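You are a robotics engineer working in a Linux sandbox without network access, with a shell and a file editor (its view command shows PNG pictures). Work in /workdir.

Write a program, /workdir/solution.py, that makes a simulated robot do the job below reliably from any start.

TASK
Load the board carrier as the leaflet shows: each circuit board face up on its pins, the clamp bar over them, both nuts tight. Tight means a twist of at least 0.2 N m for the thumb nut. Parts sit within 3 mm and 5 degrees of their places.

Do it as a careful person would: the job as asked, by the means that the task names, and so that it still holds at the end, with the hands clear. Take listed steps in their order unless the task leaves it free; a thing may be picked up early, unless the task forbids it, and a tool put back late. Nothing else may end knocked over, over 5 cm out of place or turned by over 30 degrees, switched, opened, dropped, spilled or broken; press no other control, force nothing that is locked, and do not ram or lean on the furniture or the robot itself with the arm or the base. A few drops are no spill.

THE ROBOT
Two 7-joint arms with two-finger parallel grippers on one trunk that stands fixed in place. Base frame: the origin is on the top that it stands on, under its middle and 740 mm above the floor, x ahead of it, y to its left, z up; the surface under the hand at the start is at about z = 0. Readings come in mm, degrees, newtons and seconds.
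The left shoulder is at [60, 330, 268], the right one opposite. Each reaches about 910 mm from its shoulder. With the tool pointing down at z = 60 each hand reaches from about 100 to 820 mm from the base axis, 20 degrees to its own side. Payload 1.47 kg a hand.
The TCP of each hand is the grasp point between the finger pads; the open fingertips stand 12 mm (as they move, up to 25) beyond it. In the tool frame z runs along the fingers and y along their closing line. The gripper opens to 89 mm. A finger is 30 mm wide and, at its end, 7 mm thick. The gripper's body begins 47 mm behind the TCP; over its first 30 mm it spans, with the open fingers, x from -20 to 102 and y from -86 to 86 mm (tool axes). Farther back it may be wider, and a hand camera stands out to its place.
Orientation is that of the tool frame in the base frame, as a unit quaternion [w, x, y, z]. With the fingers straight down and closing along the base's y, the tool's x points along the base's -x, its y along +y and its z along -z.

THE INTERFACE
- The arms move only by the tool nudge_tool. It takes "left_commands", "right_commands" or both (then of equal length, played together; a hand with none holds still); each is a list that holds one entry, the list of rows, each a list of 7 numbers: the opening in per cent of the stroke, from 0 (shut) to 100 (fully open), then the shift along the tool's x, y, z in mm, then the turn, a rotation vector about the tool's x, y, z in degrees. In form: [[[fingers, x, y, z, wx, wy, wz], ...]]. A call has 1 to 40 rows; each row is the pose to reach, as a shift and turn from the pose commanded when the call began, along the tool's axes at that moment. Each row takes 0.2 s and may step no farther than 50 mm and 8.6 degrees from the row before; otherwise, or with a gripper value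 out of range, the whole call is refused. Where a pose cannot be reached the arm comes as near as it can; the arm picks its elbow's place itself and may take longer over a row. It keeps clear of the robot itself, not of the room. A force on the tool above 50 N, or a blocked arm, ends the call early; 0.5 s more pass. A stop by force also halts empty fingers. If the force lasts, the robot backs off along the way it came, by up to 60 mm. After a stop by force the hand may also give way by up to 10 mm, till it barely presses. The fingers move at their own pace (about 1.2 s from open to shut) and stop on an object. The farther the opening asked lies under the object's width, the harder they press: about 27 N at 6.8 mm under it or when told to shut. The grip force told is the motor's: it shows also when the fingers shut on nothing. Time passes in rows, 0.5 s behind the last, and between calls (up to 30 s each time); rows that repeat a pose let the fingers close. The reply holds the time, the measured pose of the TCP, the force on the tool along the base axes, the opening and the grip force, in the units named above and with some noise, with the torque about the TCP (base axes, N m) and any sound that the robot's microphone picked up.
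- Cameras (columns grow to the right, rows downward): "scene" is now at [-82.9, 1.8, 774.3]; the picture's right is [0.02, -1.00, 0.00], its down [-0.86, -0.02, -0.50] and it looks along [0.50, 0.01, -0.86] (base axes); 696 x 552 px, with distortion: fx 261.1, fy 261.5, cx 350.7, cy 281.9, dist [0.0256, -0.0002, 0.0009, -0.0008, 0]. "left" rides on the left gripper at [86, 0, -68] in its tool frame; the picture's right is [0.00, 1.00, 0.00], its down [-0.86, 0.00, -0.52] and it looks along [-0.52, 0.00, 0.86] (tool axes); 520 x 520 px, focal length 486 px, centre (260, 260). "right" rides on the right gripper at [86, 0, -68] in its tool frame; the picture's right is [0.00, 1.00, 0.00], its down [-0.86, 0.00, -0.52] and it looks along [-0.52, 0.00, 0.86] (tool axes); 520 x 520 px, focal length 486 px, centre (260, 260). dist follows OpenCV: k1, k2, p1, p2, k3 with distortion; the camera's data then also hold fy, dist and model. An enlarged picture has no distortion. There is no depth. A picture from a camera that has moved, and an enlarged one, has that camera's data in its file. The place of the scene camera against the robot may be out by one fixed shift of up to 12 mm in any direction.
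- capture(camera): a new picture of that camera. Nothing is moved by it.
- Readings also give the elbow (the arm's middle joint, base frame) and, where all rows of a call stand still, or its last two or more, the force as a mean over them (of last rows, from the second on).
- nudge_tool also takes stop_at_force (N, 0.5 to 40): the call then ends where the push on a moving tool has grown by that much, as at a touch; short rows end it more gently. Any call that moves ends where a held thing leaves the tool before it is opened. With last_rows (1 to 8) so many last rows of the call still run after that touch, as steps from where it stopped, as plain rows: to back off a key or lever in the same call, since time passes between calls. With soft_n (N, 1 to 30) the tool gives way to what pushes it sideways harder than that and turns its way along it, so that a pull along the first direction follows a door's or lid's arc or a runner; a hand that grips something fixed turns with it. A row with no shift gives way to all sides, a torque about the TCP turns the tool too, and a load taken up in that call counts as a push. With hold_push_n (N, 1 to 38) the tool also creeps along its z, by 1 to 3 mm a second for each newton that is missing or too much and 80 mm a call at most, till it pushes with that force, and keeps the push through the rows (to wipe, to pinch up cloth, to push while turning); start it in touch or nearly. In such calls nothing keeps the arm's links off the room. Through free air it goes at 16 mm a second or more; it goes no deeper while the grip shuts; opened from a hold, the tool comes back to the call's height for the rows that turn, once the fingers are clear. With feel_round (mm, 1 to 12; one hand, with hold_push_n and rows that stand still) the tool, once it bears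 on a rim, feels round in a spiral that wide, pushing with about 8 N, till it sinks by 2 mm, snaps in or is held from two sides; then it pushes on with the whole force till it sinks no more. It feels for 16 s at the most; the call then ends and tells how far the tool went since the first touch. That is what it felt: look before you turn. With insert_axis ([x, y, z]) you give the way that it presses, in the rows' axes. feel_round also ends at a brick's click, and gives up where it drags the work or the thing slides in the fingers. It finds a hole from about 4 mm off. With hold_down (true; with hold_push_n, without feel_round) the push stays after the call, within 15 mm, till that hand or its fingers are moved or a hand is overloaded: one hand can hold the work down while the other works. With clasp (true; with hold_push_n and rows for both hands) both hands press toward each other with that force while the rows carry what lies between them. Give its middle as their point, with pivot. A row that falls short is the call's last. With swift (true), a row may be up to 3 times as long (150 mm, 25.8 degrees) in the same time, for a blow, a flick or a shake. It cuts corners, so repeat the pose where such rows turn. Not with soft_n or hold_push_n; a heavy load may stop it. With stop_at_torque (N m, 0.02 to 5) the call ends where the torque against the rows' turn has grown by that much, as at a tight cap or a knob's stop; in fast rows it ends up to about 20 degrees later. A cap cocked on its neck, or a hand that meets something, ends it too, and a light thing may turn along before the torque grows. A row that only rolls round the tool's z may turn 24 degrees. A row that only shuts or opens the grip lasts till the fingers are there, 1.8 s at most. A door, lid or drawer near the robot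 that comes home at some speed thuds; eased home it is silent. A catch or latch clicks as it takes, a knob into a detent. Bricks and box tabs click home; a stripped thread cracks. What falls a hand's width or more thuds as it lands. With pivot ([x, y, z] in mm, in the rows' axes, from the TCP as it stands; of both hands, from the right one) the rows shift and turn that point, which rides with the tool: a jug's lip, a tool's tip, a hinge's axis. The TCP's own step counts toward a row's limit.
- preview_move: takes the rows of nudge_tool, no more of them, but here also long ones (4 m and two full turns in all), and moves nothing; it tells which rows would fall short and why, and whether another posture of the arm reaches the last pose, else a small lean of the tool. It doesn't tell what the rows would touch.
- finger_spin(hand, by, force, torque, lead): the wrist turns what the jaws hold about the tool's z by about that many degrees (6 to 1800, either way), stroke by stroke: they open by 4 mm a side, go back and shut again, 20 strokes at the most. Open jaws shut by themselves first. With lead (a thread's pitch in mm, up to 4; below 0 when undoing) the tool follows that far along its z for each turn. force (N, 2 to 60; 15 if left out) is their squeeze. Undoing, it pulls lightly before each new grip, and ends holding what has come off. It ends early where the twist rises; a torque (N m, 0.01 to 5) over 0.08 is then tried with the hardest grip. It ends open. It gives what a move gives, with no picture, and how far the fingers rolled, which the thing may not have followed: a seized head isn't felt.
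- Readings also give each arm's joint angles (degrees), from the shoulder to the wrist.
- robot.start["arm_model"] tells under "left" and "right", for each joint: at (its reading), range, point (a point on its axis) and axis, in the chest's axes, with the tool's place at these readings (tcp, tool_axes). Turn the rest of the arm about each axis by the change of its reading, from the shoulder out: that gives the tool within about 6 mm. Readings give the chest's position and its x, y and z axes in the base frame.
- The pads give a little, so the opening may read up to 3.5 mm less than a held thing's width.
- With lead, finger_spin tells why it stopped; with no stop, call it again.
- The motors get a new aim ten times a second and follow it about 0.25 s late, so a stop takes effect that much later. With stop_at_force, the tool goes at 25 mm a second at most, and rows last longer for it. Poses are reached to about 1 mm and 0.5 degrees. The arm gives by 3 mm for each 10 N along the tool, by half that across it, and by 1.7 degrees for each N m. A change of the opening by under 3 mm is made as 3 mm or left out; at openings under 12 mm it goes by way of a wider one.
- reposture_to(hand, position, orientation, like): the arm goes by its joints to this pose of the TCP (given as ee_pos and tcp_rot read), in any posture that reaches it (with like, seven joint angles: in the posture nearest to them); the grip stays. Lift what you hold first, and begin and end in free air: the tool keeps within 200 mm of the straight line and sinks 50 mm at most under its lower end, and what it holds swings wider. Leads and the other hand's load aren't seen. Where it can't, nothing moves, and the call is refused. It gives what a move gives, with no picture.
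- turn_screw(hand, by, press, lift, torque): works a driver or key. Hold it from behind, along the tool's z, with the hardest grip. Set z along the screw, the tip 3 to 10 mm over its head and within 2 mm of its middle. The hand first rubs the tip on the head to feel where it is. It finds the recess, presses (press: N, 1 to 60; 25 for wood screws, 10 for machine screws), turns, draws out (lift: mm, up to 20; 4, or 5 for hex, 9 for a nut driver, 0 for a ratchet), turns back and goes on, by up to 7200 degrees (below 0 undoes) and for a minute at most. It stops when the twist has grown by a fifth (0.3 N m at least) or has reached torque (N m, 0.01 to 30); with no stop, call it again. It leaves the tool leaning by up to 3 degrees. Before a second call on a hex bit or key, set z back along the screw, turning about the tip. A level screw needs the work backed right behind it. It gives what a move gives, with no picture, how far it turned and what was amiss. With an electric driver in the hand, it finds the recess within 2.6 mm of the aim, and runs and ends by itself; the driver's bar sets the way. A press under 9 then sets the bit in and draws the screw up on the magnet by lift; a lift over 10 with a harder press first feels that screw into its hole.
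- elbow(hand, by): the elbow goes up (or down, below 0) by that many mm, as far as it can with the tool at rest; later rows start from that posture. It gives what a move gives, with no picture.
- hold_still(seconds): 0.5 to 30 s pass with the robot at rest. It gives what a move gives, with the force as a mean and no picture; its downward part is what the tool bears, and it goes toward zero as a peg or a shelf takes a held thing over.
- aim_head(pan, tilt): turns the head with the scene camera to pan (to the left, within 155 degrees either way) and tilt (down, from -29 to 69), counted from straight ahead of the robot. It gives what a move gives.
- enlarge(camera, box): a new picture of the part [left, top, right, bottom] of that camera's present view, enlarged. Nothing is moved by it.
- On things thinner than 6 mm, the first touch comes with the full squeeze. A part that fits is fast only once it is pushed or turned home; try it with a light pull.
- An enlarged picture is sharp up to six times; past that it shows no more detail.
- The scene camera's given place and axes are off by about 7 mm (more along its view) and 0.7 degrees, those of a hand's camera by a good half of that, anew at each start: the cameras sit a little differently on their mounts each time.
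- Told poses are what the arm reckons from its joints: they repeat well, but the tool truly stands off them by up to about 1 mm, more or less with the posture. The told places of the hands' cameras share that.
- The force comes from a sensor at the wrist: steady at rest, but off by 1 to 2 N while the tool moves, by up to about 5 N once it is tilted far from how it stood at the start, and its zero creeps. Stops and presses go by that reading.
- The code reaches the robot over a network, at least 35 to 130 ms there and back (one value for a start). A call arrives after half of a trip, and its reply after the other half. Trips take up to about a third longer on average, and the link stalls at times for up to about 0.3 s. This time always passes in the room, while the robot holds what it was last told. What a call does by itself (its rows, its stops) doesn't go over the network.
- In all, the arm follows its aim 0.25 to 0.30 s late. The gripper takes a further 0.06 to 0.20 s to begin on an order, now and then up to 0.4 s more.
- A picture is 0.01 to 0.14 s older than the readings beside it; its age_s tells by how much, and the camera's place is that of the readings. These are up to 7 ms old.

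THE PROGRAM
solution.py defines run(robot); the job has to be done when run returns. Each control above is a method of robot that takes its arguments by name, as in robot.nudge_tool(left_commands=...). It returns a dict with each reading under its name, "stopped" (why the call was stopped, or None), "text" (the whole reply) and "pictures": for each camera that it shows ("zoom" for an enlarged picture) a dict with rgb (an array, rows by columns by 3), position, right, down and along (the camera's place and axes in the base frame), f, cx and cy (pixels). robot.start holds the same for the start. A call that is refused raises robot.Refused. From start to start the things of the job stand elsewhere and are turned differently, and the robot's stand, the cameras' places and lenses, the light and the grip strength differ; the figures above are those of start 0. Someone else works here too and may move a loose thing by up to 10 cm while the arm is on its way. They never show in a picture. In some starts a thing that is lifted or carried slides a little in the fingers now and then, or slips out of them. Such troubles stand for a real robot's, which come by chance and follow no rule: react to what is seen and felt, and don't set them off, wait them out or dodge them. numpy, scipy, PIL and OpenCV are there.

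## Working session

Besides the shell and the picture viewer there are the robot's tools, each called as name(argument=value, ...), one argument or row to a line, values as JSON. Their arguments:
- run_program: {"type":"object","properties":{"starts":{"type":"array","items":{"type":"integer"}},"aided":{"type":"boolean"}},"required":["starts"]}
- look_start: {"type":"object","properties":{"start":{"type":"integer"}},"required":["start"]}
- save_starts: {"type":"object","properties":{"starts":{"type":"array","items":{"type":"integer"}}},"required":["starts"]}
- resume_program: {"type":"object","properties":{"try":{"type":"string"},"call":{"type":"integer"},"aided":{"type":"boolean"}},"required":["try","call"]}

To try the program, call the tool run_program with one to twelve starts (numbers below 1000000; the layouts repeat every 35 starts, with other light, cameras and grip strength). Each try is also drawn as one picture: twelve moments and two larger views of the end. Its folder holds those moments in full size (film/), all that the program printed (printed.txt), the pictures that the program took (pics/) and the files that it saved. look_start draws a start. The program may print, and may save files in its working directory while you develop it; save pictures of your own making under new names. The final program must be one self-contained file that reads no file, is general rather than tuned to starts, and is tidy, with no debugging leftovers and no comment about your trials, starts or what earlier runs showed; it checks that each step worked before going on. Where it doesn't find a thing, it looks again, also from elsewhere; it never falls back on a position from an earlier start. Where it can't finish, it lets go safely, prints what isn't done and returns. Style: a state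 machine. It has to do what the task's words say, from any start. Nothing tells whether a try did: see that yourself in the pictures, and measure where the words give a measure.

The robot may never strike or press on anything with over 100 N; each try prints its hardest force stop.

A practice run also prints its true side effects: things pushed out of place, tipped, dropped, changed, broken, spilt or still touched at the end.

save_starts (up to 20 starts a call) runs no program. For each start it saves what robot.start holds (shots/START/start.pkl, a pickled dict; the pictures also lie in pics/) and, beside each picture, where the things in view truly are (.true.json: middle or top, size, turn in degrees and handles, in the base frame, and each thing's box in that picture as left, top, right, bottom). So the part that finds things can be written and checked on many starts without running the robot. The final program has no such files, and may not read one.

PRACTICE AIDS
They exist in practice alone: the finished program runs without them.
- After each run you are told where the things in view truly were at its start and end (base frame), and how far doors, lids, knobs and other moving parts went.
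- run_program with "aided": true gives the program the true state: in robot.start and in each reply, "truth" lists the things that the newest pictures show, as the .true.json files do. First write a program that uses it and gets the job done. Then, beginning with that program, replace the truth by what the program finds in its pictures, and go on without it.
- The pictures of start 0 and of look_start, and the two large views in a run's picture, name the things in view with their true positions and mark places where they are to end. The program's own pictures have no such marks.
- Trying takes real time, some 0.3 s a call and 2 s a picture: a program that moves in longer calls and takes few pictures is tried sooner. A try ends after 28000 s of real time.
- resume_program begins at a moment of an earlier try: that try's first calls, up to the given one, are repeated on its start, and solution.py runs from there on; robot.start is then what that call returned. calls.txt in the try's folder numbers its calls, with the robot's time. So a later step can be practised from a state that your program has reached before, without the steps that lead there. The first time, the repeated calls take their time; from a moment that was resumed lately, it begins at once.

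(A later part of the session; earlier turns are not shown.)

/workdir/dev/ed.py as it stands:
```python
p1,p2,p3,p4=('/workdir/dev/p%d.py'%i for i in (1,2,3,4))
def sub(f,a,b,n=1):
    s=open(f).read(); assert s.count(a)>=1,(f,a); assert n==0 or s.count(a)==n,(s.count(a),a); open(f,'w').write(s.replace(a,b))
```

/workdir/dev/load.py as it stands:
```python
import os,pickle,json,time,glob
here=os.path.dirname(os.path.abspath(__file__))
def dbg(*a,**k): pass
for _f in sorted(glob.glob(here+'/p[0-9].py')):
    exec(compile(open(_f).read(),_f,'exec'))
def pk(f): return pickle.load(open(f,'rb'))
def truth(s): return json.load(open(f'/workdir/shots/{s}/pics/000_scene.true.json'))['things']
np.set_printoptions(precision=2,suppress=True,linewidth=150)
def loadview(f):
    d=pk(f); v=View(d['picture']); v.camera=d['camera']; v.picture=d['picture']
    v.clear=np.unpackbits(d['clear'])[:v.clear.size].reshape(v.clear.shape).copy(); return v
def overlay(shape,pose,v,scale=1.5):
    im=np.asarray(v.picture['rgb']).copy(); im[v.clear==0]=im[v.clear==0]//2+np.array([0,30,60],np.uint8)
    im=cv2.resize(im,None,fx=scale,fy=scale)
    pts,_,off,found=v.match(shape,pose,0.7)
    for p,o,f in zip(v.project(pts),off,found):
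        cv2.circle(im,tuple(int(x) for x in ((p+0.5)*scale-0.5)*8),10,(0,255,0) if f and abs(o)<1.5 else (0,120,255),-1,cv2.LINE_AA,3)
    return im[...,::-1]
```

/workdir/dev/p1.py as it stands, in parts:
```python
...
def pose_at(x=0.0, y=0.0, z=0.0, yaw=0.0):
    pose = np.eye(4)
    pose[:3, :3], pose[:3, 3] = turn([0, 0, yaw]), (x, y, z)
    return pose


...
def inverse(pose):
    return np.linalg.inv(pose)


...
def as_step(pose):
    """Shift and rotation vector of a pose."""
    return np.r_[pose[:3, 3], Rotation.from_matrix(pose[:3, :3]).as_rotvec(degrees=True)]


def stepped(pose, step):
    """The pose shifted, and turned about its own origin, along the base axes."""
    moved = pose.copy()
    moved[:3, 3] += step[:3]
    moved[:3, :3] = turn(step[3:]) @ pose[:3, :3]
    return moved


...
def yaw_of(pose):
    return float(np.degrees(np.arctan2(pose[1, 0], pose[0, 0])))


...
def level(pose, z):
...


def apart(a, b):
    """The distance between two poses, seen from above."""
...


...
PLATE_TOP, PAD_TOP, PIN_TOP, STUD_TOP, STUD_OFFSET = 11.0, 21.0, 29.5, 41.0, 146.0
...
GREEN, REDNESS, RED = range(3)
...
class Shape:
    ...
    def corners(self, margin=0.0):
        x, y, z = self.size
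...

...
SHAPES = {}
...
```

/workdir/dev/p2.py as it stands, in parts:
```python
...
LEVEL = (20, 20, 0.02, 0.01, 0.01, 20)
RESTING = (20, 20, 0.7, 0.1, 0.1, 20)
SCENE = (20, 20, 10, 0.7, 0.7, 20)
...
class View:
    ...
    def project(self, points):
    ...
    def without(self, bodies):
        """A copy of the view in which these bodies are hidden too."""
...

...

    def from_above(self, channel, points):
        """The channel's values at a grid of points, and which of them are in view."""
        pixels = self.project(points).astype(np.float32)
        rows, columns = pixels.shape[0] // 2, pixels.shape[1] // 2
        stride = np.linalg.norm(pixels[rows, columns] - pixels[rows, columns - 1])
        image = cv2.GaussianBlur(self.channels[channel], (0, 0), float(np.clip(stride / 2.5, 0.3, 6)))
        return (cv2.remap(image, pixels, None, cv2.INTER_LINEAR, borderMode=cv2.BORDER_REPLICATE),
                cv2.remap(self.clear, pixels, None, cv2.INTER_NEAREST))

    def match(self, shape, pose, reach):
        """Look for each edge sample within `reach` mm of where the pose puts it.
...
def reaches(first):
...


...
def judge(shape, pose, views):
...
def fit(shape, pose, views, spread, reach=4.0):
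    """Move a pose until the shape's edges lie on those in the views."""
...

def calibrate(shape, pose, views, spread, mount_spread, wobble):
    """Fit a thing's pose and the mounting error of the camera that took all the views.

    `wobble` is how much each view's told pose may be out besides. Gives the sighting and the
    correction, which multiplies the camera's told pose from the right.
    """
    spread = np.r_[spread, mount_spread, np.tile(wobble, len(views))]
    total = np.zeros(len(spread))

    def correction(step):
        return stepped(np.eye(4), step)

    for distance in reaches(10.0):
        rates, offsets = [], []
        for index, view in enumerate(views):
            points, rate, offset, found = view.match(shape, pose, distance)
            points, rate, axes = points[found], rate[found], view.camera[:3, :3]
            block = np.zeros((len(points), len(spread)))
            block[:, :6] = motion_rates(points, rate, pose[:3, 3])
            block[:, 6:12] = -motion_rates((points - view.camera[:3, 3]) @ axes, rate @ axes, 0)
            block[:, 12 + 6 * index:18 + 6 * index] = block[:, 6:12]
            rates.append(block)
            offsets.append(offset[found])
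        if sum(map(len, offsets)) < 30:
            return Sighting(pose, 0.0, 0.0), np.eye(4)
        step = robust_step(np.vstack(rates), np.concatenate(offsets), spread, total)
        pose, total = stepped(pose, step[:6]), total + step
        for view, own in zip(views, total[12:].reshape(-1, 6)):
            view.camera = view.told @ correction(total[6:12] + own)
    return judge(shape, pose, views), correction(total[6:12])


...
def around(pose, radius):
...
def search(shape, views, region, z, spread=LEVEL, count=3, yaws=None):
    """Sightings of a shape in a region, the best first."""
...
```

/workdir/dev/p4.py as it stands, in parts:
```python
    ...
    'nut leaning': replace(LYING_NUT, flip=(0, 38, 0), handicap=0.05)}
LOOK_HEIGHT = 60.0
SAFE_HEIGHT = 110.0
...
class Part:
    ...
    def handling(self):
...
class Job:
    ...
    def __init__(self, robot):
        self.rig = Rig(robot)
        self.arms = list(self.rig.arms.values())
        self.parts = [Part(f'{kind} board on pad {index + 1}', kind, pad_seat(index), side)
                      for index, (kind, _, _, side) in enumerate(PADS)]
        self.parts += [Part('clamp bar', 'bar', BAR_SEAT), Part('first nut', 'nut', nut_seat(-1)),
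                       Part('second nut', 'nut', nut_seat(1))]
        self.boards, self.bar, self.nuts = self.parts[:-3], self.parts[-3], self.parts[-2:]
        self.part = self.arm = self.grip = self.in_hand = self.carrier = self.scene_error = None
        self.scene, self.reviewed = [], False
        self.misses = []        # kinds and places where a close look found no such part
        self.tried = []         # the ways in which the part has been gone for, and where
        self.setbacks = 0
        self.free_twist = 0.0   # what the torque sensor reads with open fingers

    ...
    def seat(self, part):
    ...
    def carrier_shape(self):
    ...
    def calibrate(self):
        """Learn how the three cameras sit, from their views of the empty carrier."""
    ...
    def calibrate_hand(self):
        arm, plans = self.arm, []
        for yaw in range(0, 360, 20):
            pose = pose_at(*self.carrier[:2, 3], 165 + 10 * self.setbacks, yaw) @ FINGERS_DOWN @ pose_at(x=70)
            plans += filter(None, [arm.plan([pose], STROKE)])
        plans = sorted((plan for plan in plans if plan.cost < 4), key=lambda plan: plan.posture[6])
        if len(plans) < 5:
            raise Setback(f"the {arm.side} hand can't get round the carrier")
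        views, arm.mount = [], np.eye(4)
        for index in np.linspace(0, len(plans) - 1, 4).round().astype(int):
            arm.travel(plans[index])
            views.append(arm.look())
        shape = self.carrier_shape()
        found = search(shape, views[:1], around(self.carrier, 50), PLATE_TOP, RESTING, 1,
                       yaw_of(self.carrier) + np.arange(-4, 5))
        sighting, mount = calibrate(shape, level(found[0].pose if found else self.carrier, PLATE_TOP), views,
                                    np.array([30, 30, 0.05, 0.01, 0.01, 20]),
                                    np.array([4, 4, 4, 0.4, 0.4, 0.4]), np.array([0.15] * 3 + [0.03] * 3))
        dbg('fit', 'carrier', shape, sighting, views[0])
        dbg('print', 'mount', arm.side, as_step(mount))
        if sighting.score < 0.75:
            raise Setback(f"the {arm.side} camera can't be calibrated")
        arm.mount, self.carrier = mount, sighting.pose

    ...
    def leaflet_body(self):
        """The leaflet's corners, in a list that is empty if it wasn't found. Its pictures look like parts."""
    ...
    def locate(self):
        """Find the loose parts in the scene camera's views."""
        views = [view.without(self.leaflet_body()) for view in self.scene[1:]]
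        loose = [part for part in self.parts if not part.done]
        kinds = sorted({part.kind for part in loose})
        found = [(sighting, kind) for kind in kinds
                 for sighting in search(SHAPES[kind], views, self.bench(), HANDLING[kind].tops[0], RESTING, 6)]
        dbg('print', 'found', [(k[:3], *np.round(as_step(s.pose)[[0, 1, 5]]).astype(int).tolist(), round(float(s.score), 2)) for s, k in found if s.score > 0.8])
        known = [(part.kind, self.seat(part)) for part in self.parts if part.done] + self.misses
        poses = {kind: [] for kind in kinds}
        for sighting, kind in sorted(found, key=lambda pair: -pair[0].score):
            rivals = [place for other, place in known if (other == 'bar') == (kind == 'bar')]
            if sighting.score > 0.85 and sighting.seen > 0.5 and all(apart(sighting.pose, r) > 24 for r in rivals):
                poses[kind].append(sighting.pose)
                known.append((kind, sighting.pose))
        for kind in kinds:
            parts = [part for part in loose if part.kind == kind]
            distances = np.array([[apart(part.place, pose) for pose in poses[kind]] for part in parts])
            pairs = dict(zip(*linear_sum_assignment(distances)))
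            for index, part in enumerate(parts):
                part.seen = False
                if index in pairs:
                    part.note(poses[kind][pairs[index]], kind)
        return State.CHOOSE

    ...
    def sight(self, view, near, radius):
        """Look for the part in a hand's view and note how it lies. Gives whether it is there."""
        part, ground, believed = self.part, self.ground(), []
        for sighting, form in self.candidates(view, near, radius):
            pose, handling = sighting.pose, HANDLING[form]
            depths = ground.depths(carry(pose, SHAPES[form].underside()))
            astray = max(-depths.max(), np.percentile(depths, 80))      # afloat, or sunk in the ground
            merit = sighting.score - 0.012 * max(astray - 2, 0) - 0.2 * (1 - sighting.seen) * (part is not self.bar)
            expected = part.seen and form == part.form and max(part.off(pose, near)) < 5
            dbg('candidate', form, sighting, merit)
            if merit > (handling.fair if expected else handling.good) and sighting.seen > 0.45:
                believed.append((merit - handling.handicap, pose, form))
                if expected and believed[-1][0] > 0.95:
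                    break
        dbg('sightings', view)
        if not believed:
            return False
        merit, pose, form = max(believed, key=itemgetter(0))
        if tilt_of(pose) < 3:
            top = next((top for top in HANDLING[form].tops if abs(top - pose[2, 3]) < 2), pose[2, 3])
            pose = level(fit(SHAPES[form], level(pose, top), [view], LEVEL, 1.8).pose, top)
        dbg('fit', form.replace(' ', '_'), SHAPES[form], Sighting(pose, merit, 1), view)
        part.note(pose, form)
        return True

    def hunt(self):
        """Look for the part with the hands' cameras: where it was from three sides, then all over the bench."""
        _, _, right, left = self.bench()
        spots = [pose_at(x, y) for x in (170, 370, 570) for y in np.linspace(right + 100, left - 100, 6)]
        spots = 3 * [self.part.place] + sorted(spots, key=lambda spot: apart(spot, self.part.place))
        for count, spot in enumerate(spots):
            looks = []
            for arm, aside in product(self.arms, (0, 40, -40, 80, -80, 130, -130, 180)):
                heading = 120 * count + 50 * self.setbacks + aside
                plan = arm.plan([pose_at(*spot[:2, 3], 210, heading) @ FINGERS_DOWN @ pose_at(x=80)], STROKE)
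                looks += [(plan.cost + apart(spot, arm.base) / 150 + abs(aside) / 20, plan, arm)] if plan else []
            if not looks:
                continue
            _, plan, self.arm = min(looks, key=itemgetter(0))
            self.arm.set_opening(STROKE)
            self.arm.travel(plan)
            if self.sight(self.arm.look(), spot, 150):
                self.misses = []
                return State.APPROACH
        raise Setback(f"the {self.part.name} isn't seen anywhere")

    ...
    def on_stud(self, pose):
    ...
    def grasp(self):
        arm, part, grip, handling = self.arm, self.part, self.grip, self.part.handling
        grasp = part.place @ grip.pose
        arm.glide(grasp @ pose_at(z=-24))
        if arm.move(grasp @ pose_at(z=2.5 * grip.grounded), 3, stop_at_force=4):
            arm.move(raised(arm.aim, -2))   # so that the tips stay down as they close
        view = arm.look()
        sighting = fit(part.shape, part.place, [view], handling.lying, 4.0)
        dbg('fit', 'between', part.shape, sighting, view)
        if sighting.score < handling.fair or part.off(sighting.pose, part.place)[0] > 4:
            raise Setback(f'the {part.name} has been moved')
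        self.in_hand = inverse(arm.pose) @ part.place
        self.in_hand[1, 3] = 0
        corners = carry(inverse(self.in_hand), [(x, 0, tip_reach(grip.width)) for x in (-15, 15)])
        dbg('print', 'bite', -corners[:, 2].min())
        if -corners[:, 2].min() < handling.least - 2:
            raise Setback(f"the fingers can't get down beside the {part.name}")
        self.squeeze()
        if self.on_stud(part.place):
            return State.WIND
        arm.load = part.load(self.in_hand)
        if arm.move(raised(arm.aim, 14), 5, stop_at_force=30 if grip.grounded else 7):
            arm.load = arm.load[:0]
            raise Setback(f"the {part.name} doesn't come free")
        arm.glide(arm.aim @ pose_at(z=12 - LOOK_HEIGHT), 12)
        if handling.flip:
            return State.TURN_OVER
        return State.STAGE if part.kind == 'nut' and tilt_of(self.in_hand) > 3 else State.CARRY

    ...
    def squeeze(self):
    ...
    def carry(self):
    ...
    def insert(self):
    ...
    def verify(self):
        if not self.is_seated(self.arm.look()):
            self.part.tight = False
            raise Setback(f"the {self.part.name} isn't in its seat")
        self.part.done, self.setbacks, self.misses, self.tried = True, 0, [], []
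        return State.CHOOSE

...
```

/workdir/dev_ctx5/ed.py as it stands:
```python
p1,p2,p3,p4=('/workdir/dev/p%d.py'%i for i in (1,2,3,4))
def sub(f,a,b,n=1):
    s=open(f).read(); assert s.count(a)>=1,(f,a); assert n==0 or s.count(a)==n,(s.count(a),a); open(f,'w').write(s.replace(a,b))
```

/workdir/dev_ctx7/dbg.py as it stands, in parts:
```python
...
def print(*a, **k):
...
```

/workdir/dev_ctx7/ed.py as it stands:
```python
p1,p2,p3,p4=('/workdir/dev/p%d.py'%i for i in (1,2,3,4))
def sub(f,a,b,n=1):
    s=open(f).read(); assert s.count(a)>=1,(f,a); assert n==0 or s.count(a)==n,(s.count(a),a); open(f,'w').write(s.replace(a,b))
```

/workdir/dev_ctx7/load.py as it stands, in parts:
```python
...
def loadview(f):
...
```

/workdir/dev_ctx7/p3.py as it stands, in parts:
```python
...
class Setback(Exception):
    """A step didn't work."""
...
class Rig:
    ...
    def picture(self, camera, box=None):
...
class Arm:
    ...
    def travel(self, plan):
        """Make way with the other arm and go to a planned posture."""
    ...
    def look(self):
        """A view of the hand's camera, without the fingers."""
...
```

```bash
cd /workdir; cp -r dev dev_ctx8; cat > /tmp/e1.py <<'EOF'
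import sys; sys.path.insert(0,'/workdir/dev')
from ed import *
sub(p2,'''    def from_above(self, channel, points):''','''    def shade(self, points):
        """How bright the darkest sixth of the patch that these points span is, against the whole picture."""
        patch = cv2.fillConvexPoly(np.zeros_like(self.clear), cv2.convexHull(np.int32(self.project(points))), 1)
        return np.percentile(self.channels[RED][patch > 0], 15) / np.median(self.channels[RED])

    def from_above(self, channel, points):''')
sub(p2,'''def calibrate(shape, pose, views, spread, mount_spread, wobble):
    """Fit a thing's pose and the mounting error of the camera that took all the views.

    `wobble` is how much each view's told pose may be out besides. Gives the sighting and the
    correction, which multiplies the camera's told pose from the right.
    """
    spread = np.r_[spread, mount_spread, np.tile(wobble, len(views))]
    total = np.zeros(len(spread))

    def correction(step):
        return stepped(np.eye(4), step)

    for distance in reaches(10.0):
        rates, offsets = [], []
        for index, view in enumerate(views):
''','''def calibrate(shape, z, views, poses):
    """Fit the pose of a level thing at a known height, and the mounting error of the camera that took the views.

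    `poses` are where each view by itself puts the thing. Gives the sighting and the correction, which
    multiplies the camera's told pose from the right.
    """
    pose, spread = level(poses[0], z), np.r_[LEVEL, MOUNT, np.tile(WOBBLE, len(views))]
    total = np.r_[np.zeros(12), np.ravel([as_step(inverse(view.told) @ pose @ inverse(seen) @ view.camera)
                                          for view, seen in zip(views, poses)])]
    for distance in reaches(6.0):
        rates, offsets = [], []
        for index, (view, wobble) in enumerate(zip(views, total[12:].reshape(-1, 6))):
            view.camera = view.told @ stepped(np.eye(4), total[6:12] + wobble)
''')
sub(p2,'''        for view, own in zip(views, total[12:].reshape(-1, 6)):
            view.camera = view.told @ correction(total[6:12] + own)
    return judge(shape, pose, views), correction(total[6:12])
''','''    correction = stepped(np.eye(4), total[6:12])
    for view in views:
        view.camera = view.told @ correction
    return judge(shape, pose, views), correction
''')
sub(p2,'''BLEED =''','''MOUNT = (4, 4, 4, 0.4, 0.4, 0.4)                # how far off a hand's camera may sit
WOBBLE = (0.15, 0.15, 0.15, 0.03, 0.03, 0.03)   # and how much its told pose may be out besides
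BLEED =''')
sub(p4,'''        views, arm.mount = [], np.eye(4)
        for index in np.linspace(0, len(plans) - 1, 4).round().astype(int):
            arm.travel(plans[index])
            views.append(arm.look())
        shape = self.carrier_shape()
        found = search(shape, views[:1], around(self.carrier, 50), PLATE_TOP, RESTING, 1,
                       yaw_of(self.carrier) + np.arange(-4, 5))
        sighting, mount = calibrate(shape, level(found[0].pose if found else self.carrier, PLATE_TOP), views,
                                    np.array([30, 30, 0.05, 0.01, 0.01, 20]),
                                    np.array([4, 4, 4, 0.4, 0.4, 0.4]), np.array([0.15] * 3 + [0.03] * 3))
''','''        shape, views, poses = self.carrier_shape(), [], []
        for index in np.linspace(0, len(plans) - 1, 4).round().astype(int):
            arm.travel(plans[index])
            view = arm.look()
            found = search(shape, [view], around(self.carrier, 50), PLATE_TOP, SCENE, 1,
                           yaw_of(self.carrier) + np.arange(-4, 5))
            if found and found[0].score > 0.75:
                views.append(view)
                poses.append(found[0].pose)
        if len(views) < 3:
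            raise Setback(f"the {arm.side} camera doesn't show the carrier")
        sighting, mount = calibrate(shape, PLATE_TOP, views, poses)
''')
sub(p4,'''        views = [view.without(self.leaflet_body()) for view in self.scene[1:]]
        loose =''','''        fitted = [carry(self.seat(part), part.shape.corners(3)) for part in self.parts if part.done]
        views = [view.without(self.leaflet_body() + fitted) for view in self.scene[1:]]
        loose =''')
sub(p4,'''        known = [(part.kind, self.seat(part)) for part in self.parts if part.done] + self.misses
        poses = {kind: [] for kind in kinds}
''','''        known, poses = list(self.misses), {kind: [] for kind in kinds}
''')
sub(p4,'''            expected = part.seen''','''            if part in self.nuts and merit > handling.fair and sighting.seen > 0.45:
                merit -= max(view.shade(view.match(SHAPES[form], pose, 2.0)[0]) - NUT_SHADE, 0)
            expected = part.seen''')
sub(p4,'''        spots = [pose_at(x, y) for x in (170, 370, 570) for y in np.linspace(right + 100, left - 100, 6)]
        spots = 3 * [self.part.place] + sorted(spots, key=lambda spot: apart(spot, self.part.place))
        for count, spot in enumerate(spots):
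            looks = []
''','''        if not self.unsearched:
            spots = [pose_at(x, y) for x in (170, 370, 570) for y in np.linspace(right + 100, left - 100, 6)]
            self.unsearched = 3 * [self.part.place] + sorted(spots, key=lambda spot: apart(spot, self.part.place))
        while self.unsearched:
            spot, looks = self.unsearched.pop(0), []
''')
sub(p4,"heading = 120 * count + 50","heading = 120 * len(self.unsearched) + 50")
sub(p4,'''        self.tried = []         # the ways''','''        self.unsearched = []    # spots that the hunt for the part has yet to look at
        self.tried = []         # the ways''')
sub(p4,'''        self.squeeze()
        if self.on_stud(part.place):
''','''        self.squeeze()
        self.unsearched = []
        if self.on_stud(part.place):
''')
sub(p4,'''        self.part.done, self.setbacks, self.misses, self.tried = True, 0, [], []
''','''        self.part.done, self.setbacks = True, 0
        self.misses, self.unsearched, self.tried = [], [], []
''')
sub(p4,"LOOK_HEIGHT = 60.0","NUT_SHADE = 0.42            # a nut's dark side is no brighter than this share of what is round it\nLOOK_HEIGHT = 60.0")
EOF
python /tmp/e1.py; cat > dev/t_cal.py <<'EOF'
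import sys,re; sys.path.insert(0,'/workdir/dev')
from load import *
shape=carrier_shape()
for run in sys.argv[1:]:
    log=open(run+'/log.txt').read()
    m=re.search(r'fit carrier v\d+_scene \[(.*?)\] yaw (\S+)',log)
    if not m: continue
    car=pose_at(*map(float,m[1].split()[:2]),PLATE_TOP,float(m[2]))
    for side in ('right','left'):
        fs=sorted(glob.glob(run+'/v*_%s.pkl'%side))[:4]
        old=re.search(r'mount %s \[(.*?)\]'%side,log)
        if len(fs)<4 or not old: continue
        views=[loadview(f) for f in fs]; poses=[]; sc=[]; t=time.time()
        for v in views:
            v.camera=v.told.copy()
            f=search(shape,[v],around(car,50),PLATE_TOP,SCENE,1,yaw_of(car)+np.arange(-4,5))
            poses.append(f[0].pose); sc.append(f[0].score)
        s,mount=calibrate(shape,PLATE_TOP,views,poses)
        print(run[5:],side,'min %.2f joint %.2f'%(min(sc),s.score),as_step(mount),'diff %.2f'%np.abs(as_step(mount)-np.array(old[1].split(),float)).max(),'%.1fs'%(time.time()-t))
EOF
python dev/t_cal.py runs/030* runs/024* 
```

```text
030_start142 right min 0.99 joint 0.99 [ 2.27 -1.61 -1.57 -0.31  0.45  0.12] diff 0.00 0.4s
030_start142 left min 0.99 joint 0.88 [ 0.54  0.01  4.73 -0.09  0.04  0.1 ] diff 0.00 0.4s
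030_start145 right min 0.99 joint 1.00 [-1.27 -0.37 -1.4   0.08 -0.3  -0.2 ] diff 0.00 0.4s
030_start145 left min 0.98 joint 1.00 [ 0.06 -0.78  0.61 -0.1  -0.18 -0.17] diff 0.00 0.4s
030_start147 right min 0.99 joint 0.99 [ 0.4  -0.82  1.98  0.14 -0.05 -0.02] diff 0.00 0.4s
030_start147 left min 0.98 joint 0.99 [-0.38  0.61 -2.68  0.18 -0.04 -0.02] diff 0.00 0.4s
030_start148 right min 0.97 joint 0.99 [-0.62  1.18  1.87  0.19 -0.04  0.01] diff 0.00 0.4s
030_start148 left min 0.98 joint 0.99 [-0.14 -1.61 -3.93 -0.34 -0.23 -0.18] diff 0.01 0.4s
030_start150 right min 1.00 joint 1.00 [ 0.8  -0.9  -6.34  0.26  0.04  0.  ] diff 0.01 0.4s
030_start150 left min 0.98 joint 0.99 [ 3.99 -0.16 -6.91  0.35  0.03 -0.1 ] diff 0.00 0.4s
030_start155 right min 0.98 joint 0.99 [ 0.56  0.97 -0.19  0.16  0.    0.02] diff 0.00 0.5s
030_start155 left min 0.94 joint 0.98 [ 2.01  6.72 -1.33 -0.35  0.39  0.16] diff 5.90 0.4s
030_start158 right min 0.99 joint 1.00 [-1.65  3.8   0.79  0.08  0.06  0.07] diff 0.00 0.4s
030_start158 left min 0.94 joint 0.98 [ 3.57  0.31 -5.41 -0.08  0.11 -0.06] diff 0.00 0.4s
030_start160 right min 0.99 joint 0.99 [-2.37 -2.98  1.34 -0.18 -0.04  0.08] diff 0.00 0.5s
030_start160 left min 0.99 joint 0.99 [ 1.85 -2.35 -5.73  0.29  0.11 -0.01] diff 0.00 0.4s
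030_start162 right min 0.99 joint 0.99 [ 0.05  2.19  4.42 -0.29 -0.21 -0.14] diff 0.00 0.4s
030_start162 left min 0.97 joint 0.99 [ -4.65   2.63 -10.23  -0.03   0.17   0.2 ] diff 0.01 0.5s
030_start166 right min 0.98 joint 0.99 [-0.82 -2.55 -7.03 -0.46 -0.24 -0.15] diff 0.00 0.4s
030_start166 left min 0.98 joint 0.61 [ 3.53  2.61 -4.28 -0.19  0.13 -0.02] diff 0.00 0.4s
030_start171 right min 0.99 joint 0.99 [ 2.9   5.01  1.48  0.05 -0.3  -0.25] diff 0.00 0.4s
030_start171 left min 0.99 joint 0.99 [-3.47 -2.29 -1.63 -0.12  0.19  0.23] diff 0.00 0.4s
030_start174 right min 0.95 joint 0.81 [ 0.91 -1.51 -6.77 -0.02  0.11  0.02] diff 0.00 0.4s
030_start174 left min 0.96 joint 0.98 [ 3.96 -1.91  0.14 -0.23 -0.24 -0.13] diff 0.00 0.4s
024_start101 right min 0.98 joint 0.98 [-3.44 -2.09  1.84  0.02  0.07  0.2 ] diff 0.00 0.4s
024_start101 left min 0.99 joint 0.99 [-1.39  2.94  0.51  0.2  -0.47 -0.23] diff 0.00 0.5s
024_start104 right min 0.99 joint 0.99 [-0.01 -0.69  1.74  0.48 -0.07 -0.02] diff 0.00 0.5s
024_start104 left min 0.96 joint 0.98 [-1.45  0.91  4.87  0.28  0.1   0.12] diff 0.00 0.4s
024_start72 right min 0.97 joint 0.76 [3.28 4.64 2.68 0.12 0.45 0.13] diff 0.01 0.5s
024_start72 left min 0.99 joint 0.99 [-1.91 -0.66 -8.84 -0.16  0.13  0.1 ] diff 0.00 0.5s
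024_start75 right min 0.99 joint 0.99 [ 1.3  -0.28 -6.28 -0.28  0.   -0.05] diff 0.00 0.5s
024_start75 left min 0.99 joint 0.99 [ 3.18 -5.72  1.12 -0.41  0.06 -0.05] diff 0.00 0.5s
024_start77 right min 0.98 joint 0.99 [-0.16 -3.08  5.9  -0.33 -0.41 -0.17] diff 0.00 0.5s
024_start77 left min 0.99 joint 0.99 [ 3.04  0.06 -3.03  0.26  0.25  0.07] diff 0.00 0.5s
024_start78 right min 0.98 joint 0.99 [ 1.15  0.02 -2.08 -0.21  0.02 -0.05] diff 0.01 0.5s
024_start78 left min 0.99 joint 0.99 [-0.35  0.16 -3.15  0.32  0.01 -0.02] diff 0.01 0.5s
024_start80 right min 0.98 joint 0.99 [ 4.28 -2.54 -1.15  0.4   0.17 -0.02] diff 0.00 0.4s
024_start80 left min 0.99 joint 0.99 [2.78 3.39 8.45 0.23 0.16 0.04] diff 0.00 0.4s
024_start85 right min 0.97 joint 0.99 [-1.47  2.95  0.83 -0.32 -0.19 -0.02] diff 0.00 0.4s
024_start85 left min 0.97 joint 0.99 [-1.18 -0.62  0.41 -0.17 -0.01  0.03] diff 0.00 0.4s
024_start88 right min 0.97 joint 0.99 [ 0.39  1.7  -0.03  0.32  0.24  0.2 ] diff 0.00 0.4s
024_start88 left min 0.95 joint 0.99 [-0.21  2.87  1.99 -0.38  0.23  0.17] diff 0.00 0.4s
024_start90 right min 0.98 joint 0.98 [-0.25 -0.62  4.04  0.   -0.32 -0.27] diff 0.00 0.4s
024_start90 left min 0.99 joint 0.99 [-1.9   0.02 -2.57  0.33 -0.27 -0.04] diff 0.00 0.4s
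024_start91 right min 0.98 joint 0.99 [ 0.19 -2.36  3.56 -0.39  0.1  -0.01] diff 0.00 0.4s
024_start91 left min 0.99 joint 0.99 [-0.98 -1.2  -0.52  0.22 -0.08 -0.01] diff 0.00 0.4s
024_start92 right min 0.98 joint 0.98 [-1.88  2.98 -7.77  0.09  0.18  0.18] diff 0.00 0.4s
024_start92 left min 0.98 joint 0.97 [ 2.2  -0.1   7.08 -0.05  0.21  0.16] diff 0.00 0.4s
```

```bash
cd /workdir; cat > /tmp/t2.py <<'EOF'
import sys,re; sys.path.insert(0,'/workdir/dev')
from load import *
shape=carrier_shape()
for run,side in (('runs/030_start166','left'),('runs/024_start72','right'),('runs/030_start174','right'),('runs/030_start142','left'),('runs/030_start145','left')):
    log=open(run+'/log.txt').read()
    m=re.search(r'fit carrier v\d+_scene \[(.*?)\] yaw (\S+)',log)
    car=pose_at(*map(float,m[1].split()[:2]),PLATE_TOP,float(m[2]))
    fs=sorted(glob.glob(run+'/v*_%s.pkl'%side))[:4]
    views=[loadview(f) for f in fs]; poses=[]
    for v in views:
        v.camera=v.told.copy()
        poses.append(search(shape,[v],around(car,50),PLATE_TOP,SCENE,1,yaw_of(car)+np.arange(-4,5))[0].pose)
    s,mount=calibrate(shape,PLATE_TOP,views,poses)
    print(run,side,s.score)
    for v in views:
        f=fit(shape,s.pose,[v],SCENE,4); print('   ',as_step(f.pose)-as_step(s.pose),f.score,judge(shape,s.pose,[v]).score,v.picture.get('age_s'))
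EOF
python /tmp/t2.py
```

```text
runs/030_start166 left 0.6112886048988285
    [-0.7  -1.4   0.44  0.   -0.38 -0.06] 0.9850107066381156 0.3511777301927195 0.082
    [ 0.55 -0.31  0.17  0.25 -0.26 -0.06] 0.9889867841409692 0.9933920704845814 0.095
    [-0.26  0.04  0.13  0.11 -0.13 -0.04] 0.9959183673469387 0.9938775510204082 0.069
    [ 1.64  1.43 -0.78  0.36  0.22  0.15] 0.9828326180257511 0.09850107066381156 0.072
runs/024_start72 right 0.7551240560949298
    [ 0.63  0.16  0.65  0.12 -0.1  -0.  ] 0.9956709956709957 0.714902807775378 0.097
    [ 0.1  -0.08  0.31 -0.06 -0.15  0.02] 0.9958762886597938 0.9979381443298969 0.105
    [-0.15 -0.28  0.02 -0.06 -0.14  0.  ] 0.9743589743589743 0.9930394431554525 0.096
    [-0.34 -0.79 -0.96 -0.21 -0.16 -0.04] 0.991578947368421 0.33052631578947367 0.117
runs/030_start174 right 0.8090005232862376
    [ 0.2  -0.38 -0.38 -0.09  0.04 -0.02] 0.9833333333333333 0.9811715481171548 0.032
    [-0.29  0.07 -0.37 -0.09  0.15 -0.01] 0.9957627118644068 0.9978813559322034 0.034
    [ 0.22  0.24 -0.18  0.04  0.04 -0.02] 0.9487179487179487 0.9957173447537473 0.018
    [-0.67  0.7   0.95  0.06  0.24  0.06] 0.9919028340080972 0.2854251012145749 0.036
runs/030_start142 left 0.8813282525857377
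    [-0.33 -0.12 -0.21 -0.04  0.1  -0.05] 1.0 1.0 0.043
    [0.   0.3  0.41 0.13 0.17 0.01] 0.9959100204498977 0.9693251533742331 0.019
    [-0.3   0.29  0.35  0.06  0.1  -0.01] 0.9929577464788732 0.9765258215962441 0.036
    [ 0.27  0.61 -0.57  0.07  0.16  0.04] 0.9936305732484076 0.5893617021276596 0.045
runs/030_start145 left 0.995710455764075
    [-0.03 -0.26  0.42 -0.07 -0.02  0.01] 0.9933920704845814 0.9933920704845814 0.025
    [ 0.12 -0.03 -0.11 -0.06 -0.03  0.  ] 0.9959266802443992 0.9938900203665988 0.033
    [ 0.06 -0.01 -0.4  -0.12 -0.1   0.02] 0.9837587006960556 1.0 0.026
    [ 0.37  0.03  0.06 -0.09 -0.04 -0.01] 0.9959183673469387 0.9959183673469387 0.038
```

```bash
cd /workdir; cat > /tmp/e1.py <<'EOF'
import sys; sys.path.insert(0,'/workdir/dev')
from ed import *
sub(p2,'''    correction = stepped(np.eye(4), total[6:12])
    for view in views:
        view.camera = view.told @ correction
    return judge(shape, pose, views), correction
''','''    return judge(shape, pose, views), stepped(np.eye(4), total[6:12])
''')
EOF
python /tmp/e1.py; python dev/t_cal.py runs/030* | awk '{print $1,$2,$4,$6}' | tr '\n' ';'; echo; cat dev/t_sight.py; cat dev/x8.py; cat dev/resume.py
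```

```text
030_start142 right 0.99 0.99;030_start142 left 0.99 1.00;030_start145 right 0.99 0.99;030_start145 left 0.98 0.99;030_start147 right 0.99 0.99;030_start147 left 0.98 0.99;030_start148 right 0.97 0.99;030_start148 left 0.98 0.99;030_start150 right 1.00 1.00;030_start150 left 0.98 0.99;030_start155 right 0.98 0.99;030_start155 left 0.94 0.98;030_start158 right 0.99 0.99;030_start158 left 0.94 0.98;030_start160 right 0.99 1.00;030_start160 left 0.99 0.99;030_start162 right 0.99 1.00;030_start162 left 0.97 0.99;030_start166 right 0.98 0.99;030_start166 left 0.98 0.99;030_start171 right 0.99 0.99;030_start171 left 0.99 0.99;030_start174 right 0.95 0.98;030_start174 left 0.96 0.99;
"""replay the looks that followed practice drops: python dev/t_sight.py FILTER RUN..."""
import sys,re; sys.path.insert(0,'/workdir/dev')
from off import *
def cases(run):
    truth={}; state=None
    for l in open(f'/workdir/runs/{run}/log.txt'):
        if l.startswith('DROPPED'): truth={}; 
        m=re.match(r'\s+TRUTH\s+(.*?) \[(.*?)\] (\S+) (\S+)',l)
        if m: truth.setdefault('t',[]).append((m[1],np.array(eval(m[2])),float(m[3]),float(m[4])))
        if re.match(r'\s+grip ',l) and state and state[0]=='GRASP': truth={}
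        m=re.match(r'STATE (\w+) (.*) t=\d+ call (\d+)',l)
        if m: state=(m[1],m[2],int(m[3]))
        m=re.match(r'\s+cands (\S+)',l)
        if m and truth and state[0] in('HUNT','APPROACH'): yield run,state,m[1],truth['t']
if __name__=='__main__':
  for run in sys.argv[2:]:
    last=None
    for run,state,v,T in cases(run):
        if not re.search(sys.argv[1],state[1]): continue
        job=restore(run,state[2]); view=loadview(f'/workdir/runs/{run}/{v}.pkl'); part=job.part
        others=[p for p in job.parts if p is not part and p.kind==part.kind]
        t=max(T,key=lambda t:min([np.linalg.norm(t[1][:2]-o.place[:2,3]) for o in others]+[999]))
        if not view.shows(t[1]): continue
        if state[0]=='APPROACH' and np.linalg.norm(t[1][:2]-part.place[:2,3])>30: continue
        key=(state[1],tuple(t[1])); n=n+1 if key==last else 0; last=key
        if n>int(os.environ.get("N",2)): continue
        t0=time.time()
        ok=job.sight(view,part.place if state[0]=='APPROACH' else pose_at(*(t[1]+(30,30,0))),25 if state[0]=='APPROACH' else 150)
        mid=carry(part.place,(0,0,-part.shape.size[2]/2))
        print(run[4:],v,state[0][:4],part.kind,'true',t[1],int(t[2]),int(t[3]),'->',(part.form.replace(' ','_'),(mid-t[1]).round(),round(yaw_of(part.place)),round(tilt_of(part.place)),round(judge(part.shape,part.place,[view]).score,2)) if ok else 'NONE','%.0fs'%(time.time()-t0),flush=True)
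# practice: drop parts on their way, see how they land and whether they are taken up again
DROPS = {'board': 1, 'nut': 2, 'bar': 1}
BOARDS = 4
class Practice(Job):
    def truth(self, tag):
        r = self.rig.call('capture', camera='scene')
        t = r.get('truth') or []
        if isinstance(t, dict): t = t.get('scene', t); t = t.get('things', t) if isinstance(t, dict) else t
        for x in t:
            if self.part.kind in x['name']: _p('   TRUTH', tag, x['name'], x['centre'], x.get('yaw'), x.get('tilt'), x['foot_top_z'])
    def carry(self):
        part, arm, rng = self.part, self.arm, _rng[0]
        kind = part.kind if part.kind in ('nut', 'bar') else 'board'
        if _dropped.get(part.name, 0) >= DROPS[kind]:
            if kind == 'board': return Job.carry(self)
            _p('RECOVERED', part.name)
            self.set_down(part.home); _gone.add(part.name); self.setbacks = 0; self.tried = []; self.misses = []
            return State.CHOOSE
        if _dropped.get(part.name): _p('RECOVERED', part.name)
        _dropped[part.name] = _dropped.get(part.name, 0) + 1
        goal = self.seat(part) if kind == 'board' or _dropped[part.name] == 1 else part.home
        way = goal[:3, 3] - arm.aim[:3, 3]; way[2] = 0
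        t = rng.uniform(0.05, 0.95); n = np.linalg.norm(way) + 1e-6
        try:
            arm.glide(pose_at(*(way * t)) @ raised(arm.aim, rng.uniform(10, 40)), 30)
        except Setback as e: _p(e)
        d = arm.aim[:3, :3].T @ (way / n * rng.uniform(10, 30))
        arm.fingers = min(100, (self.grip.width + 8) / .89)
        arm.nudge([[*(d * k), 0, 0, 0] for k in (1, 2, 3)]); arm.aim = arm.pose
        _p('DROPPED', part.name, arm.pose[:3, 3], 't', t)
        _flag[0] = True; self.setbacks = 0; self.tried = []
        raise Setback('dropped')
    def is_carrying(self):
        return not _flag[0] and Job.is_carrying(self)
    def locate(self):
        if _flag[0]:
            _flag[0] = False
            try: self.truth('')
            except Exception as e: _p('no truth', repr(e))
        return Job.locate(self)
    def recover(self):
        state = Job.recover(self)
        if (self.setbacks >= 6 or len(self.tried) > 10) and not self.is_carrying():
            _p('GIVE UP', self.part.name); _gone.add(self.part.name); self.setbacks = 0; self.tried = []; self.misses = []
            return State.SURVEY
        return state
    def choose(self):
        waiting = [p for p in _order if not p.done and p.name not in _gone]
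        if not waiting: return State.FINISH
        self.part = waiting[0]
        return State.APPROACH if self.part.seen else State.HUNT
    def verify(self):
        state = Job.verify(self); _p('RECOVERED', self.part.name); return state
_rng, _dropped, _gone, _flag, _order = [], {}, set(), [False], []
def run(robot):
    _rng.append(np.random.default_rng(int(abs(robot.start['left_ee_pos'][0]) * 1000)))
    job = Practice(robot)
    _order.extend([job.boards[i] for i in _rng[0].permutation(8)[:BOARDS]] + job.nuts + [job.bar])
    job.run()
"""python dev/resume.py RUN CALL [STATE] -> dev/_resume.py to be appended by build.py"""
import sys,base64,zlib
run,call=sys.argv[1],int(sys.argv[2])
blob=base64.b64encode(zlib.compress(open(f'/workdir/runs/{run}/job{call:03d}.pkl','rb').read())).decode()
state=sys.argv[3] if len(sys.argv)>3 else None
open('/workdir/dev/_resume.py','w').write(f'''
def restore(robot):
    import base64,zlib
    d=_pickle.loads(zlib.decompress(base64.b64decode("{blob}")))
    def chain_init(self,model,chest): self.__dict__.update(model)
    Chain.__init__=chain_init
    start=dict(robot.start)
    if 'left_ee_pos' not in start: start=dict(robot.hold_still(seconds=0.5))
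    start['arm_model']=d.pop('model'); start.setdefault('chest position',[0,0,268])
    start.setdefault('pictures',{{}})
    class Wrap:
        Refused=robot.Refused
        def __getattr__(s,k): return getattr(robot,k)
    w=Wrap(); w.start=start
    job=Job(w)
    job.rig.room.__dict__.update(d.pop('room'))
    for s,m in d.pop('arms').items(): job.rig.arms[s].__dict__.update(m)
    for p,q in zip(job.parts,d.pop('parts')): p.__dict__.update(q)
    i=d.pop('part'); job.part=None if i is None else job.parts[i]
    a=d.pop('arm'); job.arm=a and job.rig.arms[a]
    d.pop('readings',None); state=d.pop('state'); job.__dict__.update(d)
    job.grip=job.grip and Grip(**({'endwise':False}|job.grip))
    return job,State[{state!r} or state]
def run(robot):
    job,state=restore(robot); job.run(state)
''')
```

```bash
cd /workdir; python dev/t_wind.py runs/030* 2>&1 | cut -c1-220 | head -70; for r in 147 162; do grep -n -B12 -A6 "come free\|no room" runs/030_start$r/log.txt | cut -c1-200; done
```

```text
numpy/_core/fromnumeric.py:3860: RuntimeWarning: Mean of empty slice.
  return _methods._mean(a, axis=axis, dtype=dtype,
numpy/_core/_methods.py:144: RuntimeWarning: invalid value encountered in scalar divide
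  ret = ret.dtype.type(ret / rcount)
runs/030_start142 grip nan
   sec (265) (25) | (275) (25) | (275) (25) | (275) (25) | (275) (25) | (275) (25) | (275) (25) | (29) 31
   fir 1' 0' 5' (250) (15) | 6^ 6^ 6^ 5^ 5^ (92) 14' 7' 10' 11' 11' 10' 8' 12' 17' 13' 17' 14' 16' 16' 21' 21' 25' 17' 24' 18' 19' 19' 28' 33' 14' 29^ 29^ 2^ | 34 35 39 42'
   sec 40' 37^
runs/030_start145 grip nan
   sec | (60) | (60) | (60) | (60) | (60) | (60) | (60) | (60) | (60) | (60) | (60) | (60) | (60) | (60) | (60) | (60) | (60) | (60) | (60) | (60) | (60) | (47) 19
   fir -2 -4 -1 2 -2 (240) (15) | (37) 9 6 0 12 10 13 7 19 14 13 7 16 13 15 19 31 26 30 38 38 48
   sec 43' 14^ 37^
runs/030_start147 grip nan
   sec (130) | (150) | (150) | (150) | (150) | (150) | (150) | (150) | (150) | (150) | (150) | (150) | (150) | (150) | (44) 17
   fir 1^ 3^ 3^ 4^ 4^ (255) (15) | (71) 5 5 4 5 7 8 10 9 9 8 8 10 7 13 13 10 14 19 18 12 22 26 18 27 23 33 26 32 23 43 38 47'
   sec 10^ 15^ -11^ 2' 37 45'
runs/030_start148 grip nan
   sec (275) (15) | (290) (15) | (290) (15) | (290) (15) | (290) (15) | (290) (15) | (290) 13^
   fir 3 2 3 3 1 (245) (25) | (88) 5^ 7^ 8^ 8^ 6^ 12^ 7^ 22^ 11^ 4^ 8^ -7' 17 22 20 28 28 29 45 42 26'
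   sec 28^ 15^ 11^ 5^ 1^ -16' 36 35' 26^
runs/030_start150 grip nan
   sec (275) (25) | (280) (25) | (280) (25) | (280) (25) | (280) (25) | (280) (25) | (280) (24) | 8^ 11^
   fir (95) | (160) | (138) 2 1 0 | 3^ 7^ 6^ 4^ 4^ 4^ 5^ 4^ 6^ 6^ 2^ -8' 10 6 5 7 9 14 9 10 15 21 8 27 29 26 | -6^ -7' 11 18 31 39 41 31' 29^
   sec 27^ 18^ 14^ 4^ 6^ -11' 19 36' 20^ 23^ 12^ 3^ -8' 14 43' 24^
   fir 34 32' 27^
runs/030_start155 grip nan
runs/030_start158 grip nan
   sec (255) (20) | (285) (20) | (285) (20) | (285) (20) | (285) (20) | (285) (20) | (285) (20) | (28) 1 5 14
   fir 2^ 0^ 1^ 2^ 2^ (245) | (268) -1^ 5^ 1^ 5^ 4^ | 5 5 7 6 4 9 11 11 10 7 18 9 12 17 11 18 14 24 22 22 27 24 22 34 28 29 33 26' 23^
   sec 35' 29^
runs/030_start160 grip nan
   sec (270) (15) | (285) (15) | (285) (15) | (285) (15) | (285) (15) | (285) (15) | (285) (15) | (29) 29
   fir 1^ 3^ 3^ 2^ 3^ (255) | (8) 4 6 6 6 7 9 11 14 14 10 10 12 14 14 1 13 18 26 18 13 12 19 30 22 21 33 31 40' 33'
   sec 2' -15' 17 40' 38' 23^
runs/030_start162 grip nan
   sec (270) (20) | (285) (20) | (280) (20) | (65) | | (90) | (70) | (65) | (65) |
   sec (185) | (205) | (205) | (205) | (72) 2' 8 28
   fir 2 3 2 3 (260) | (200) 7 8 6 8 4 10 12 7 11 11 12 13 15 17 19 16 | 8^ 15^ 15^ 14^ 9^ 10^ 4' 18' 18' 19' 19 18 22 21 28 32' 25' 25' 27' 32' 26'
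   sec 13^ 4' -13' 40' 33^
runs/030_start166 grip nan
runs/030_start171 grip nan
   sec (270) (20) | (285) (20) | (285) (20) | (285) (15) | (285) (20) | (285) (15) | (285) (17) | 4' 5 9 14
   fir 0^ 1^ 0^ -1^ 2^ (260) (20) | (58) 4 5 3 5 5 (22) 5 8 11 5 10 8 15 21 9 22 24 9 27 19 24 27 41 43 52
   sec 31 36' 32^
runs/030_start174 grip nan
   sec (265) | (305) | (305) | (305) | (305) | (305) | (305) | -4 1 2 9
   fir -3^ -1^ -3^ 1^ -2^ (250) (20) | (77) 1 2 3 4 5 6 3 5 8 8 9 10 13 19 20 25 31 27 30 27' 22^
   sec -19' 2 34' 29^
316-   go right [499. -15.  87.] q [ 49.  24. -14. 110.   8.  47. 116.] dq 0.3 err [-0.48 -0.17 -0.03  0.15  0.01 -0.09] 
317-   move [499.3 -15.5  87.3] err [ 0.34  0.29  0.33  0.15  0.01 -0.17] F [-0.2  0.   0.1] T [-0.01 -0.03  0.01] o 36.7  
318-   cands v050_right [('bar', 491, 94, 12, 0, 1.0, 1.0)]
319-   fit bar v050_right [490.51  93.87  12.  ] yaw 93.79 tilt 0.00 score 1.00 seen 1.00
320-STATE GRASP clamp bar t=312 call 193
321-   move [490.5  93.9  51.9] err [-0.01  0.13  0.06 -0.25  0.07 -0.02] F [0.  0.2 0. ] T [-0.04 -0.01  0.01] o 36.7  
322-   move [490.5  93.9  27.9] err [ 0.09  0.33 -0.14 -0.25  0.07  0.06] F [-0.2  0.3  0. ] T [-0.06 -0.03  0.01] o 36.7  
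323-   fit between v051_right [489.99  93.84  12.39] yaw 93.77 tilt 0.17 score 1.00 seen 0.27
324-   bite 9.161546813267375
325-   grip 19.0 -> 28.1 24.8 F [-0.5  0.2 -0.1] 
326-   TEXT nudge_tool ['stopped in row 4 (right hand): the held thing left the tool; the commanded pose is now the measured one']
327-   move [490.5  93.9  41.9] err [ 0.09 -0.17 -0.04 -0.25  0.07 -0.02] F [-0.4 -0.1 -0.1] T [ 0.02 -0.05  0.  ] o 18.9 stopped in row 4 (right hand): the held thing left the tool; the comma 
328:grasp: the clamp bar doesn't come free
329-STATE RECOVER clamp bar t=320 call 198
330-   grip 37.0 -> 36.7 0.0 F [-0.3  0.1  0.1] 
331-   move [490.5  93.9 110. ] err [ 0.09 -0.07  0.5  -0.16 -0.01  0.06] F [-0.1  0.2  0. ] T [-0.03 -0.02  0.01] o 36.7  
332-STATE APPROACH clamp bar t=323 call 200
333-   pick [(3.1, 'left', (180, 0, 0), 0.3), (6.2, 'right', (180, 0, 0), 0.3)]
334-   grip 37.0 -> 36.7 0.1 F [ 0.   0.1 -0.1] 
452-   grip 35.0 -> 34.7 0.1 F [-0.1 -0.2  0.4] 
453-   roll -65 [128.6  52.   68.3] tilt 0.23 o 34.7 0.1 F [0.2 0.5 0.7] T [-0.07  0.03  0.01] q [ 86. -18. -11. 165.  -6.  33. -87.] 
454-   grip 17.0 -> 25.4 27.7 F [0.1 0.7 0.5] 
455-   roll 65 [128.8  53.6  67.8] tilt 0.26 o 25.4 27.5 F [2.4 3.5 1.7] T [-0.03  0.01  0.03] q [  97.  -19.  -24.  165.  -14.   33. -146.] 
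456-   grip 35.0 -> 35.1 0.1 F [0.4 0.2 0.7] 
457-   roll -65 [129.   52.   68.1] tilt 0.16 o 35.1 0.1 F [-0.1  0.6  0.3] T [-0.08 -0.02  0.  ] q [ 86. -18. -11. 165.  -6.  33. -87.] 
458-   grip 17.0 -> 26.9 24.4 F [-0.2  3.   1.5] 
459-   roll 65 [128.8  53.2  67.8] tilt 0.26 o 26.9 23.8 F [1.2 3.5 1.3] T [-0.05  0.02  0.02] q [  95.  -18.  -22.  165.  -13.   33. -148.] 
460-   grip 35.0 -> 34.7 0.1 F [0.3 0.  0.9] 
461-   roll -80 [129.   52.3  67.8] tilt 0.26 o 34.7 0.0 F [0.1 0.  0.7] T [-0.01  0.02  0.01] q [ 83. -18.  -8. 165.  -4.  32. -73.] 
462-   grip 17.0 -> 26.5 23.7 F [-1.   2.3  0.8] 
463-   grip 35.0 -> 35.5 0.1 F [0.3 0.1 0.5] 
464:wind: there is no room to turn the second nut
465-STATE RECOVER second nut t=497 call 301
466-   move [128.8  52.4 110. ] err [ 0.24 -0.21  0.6   0.04  0.03  0.11] F [0.1 0.  0.6] T [0.   0.01 0.01] o 35.5  
467-STATE APPROACH second nut t=498 call 302
468-   pick [(-0.8, 'left', (330, 0, 0), 0.2), (-0.5, 'left', (300, 0, 0), 0.2), (-0.4, 'left', (0, 0, 0), 0.2), (0.0, 'left', (270, 0, 0), 0.2)]
469-   grip 35.0 -> 35.5 0.0 F [0.3 0.  0.5] 
470-   go left [129.  52. 132.] q [ 49. -32.  28. 160.  19.  50. 114.] dq 1.7 err [-0.32  0.23 -0.61 -0.1  -0.05  0.19] 
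```

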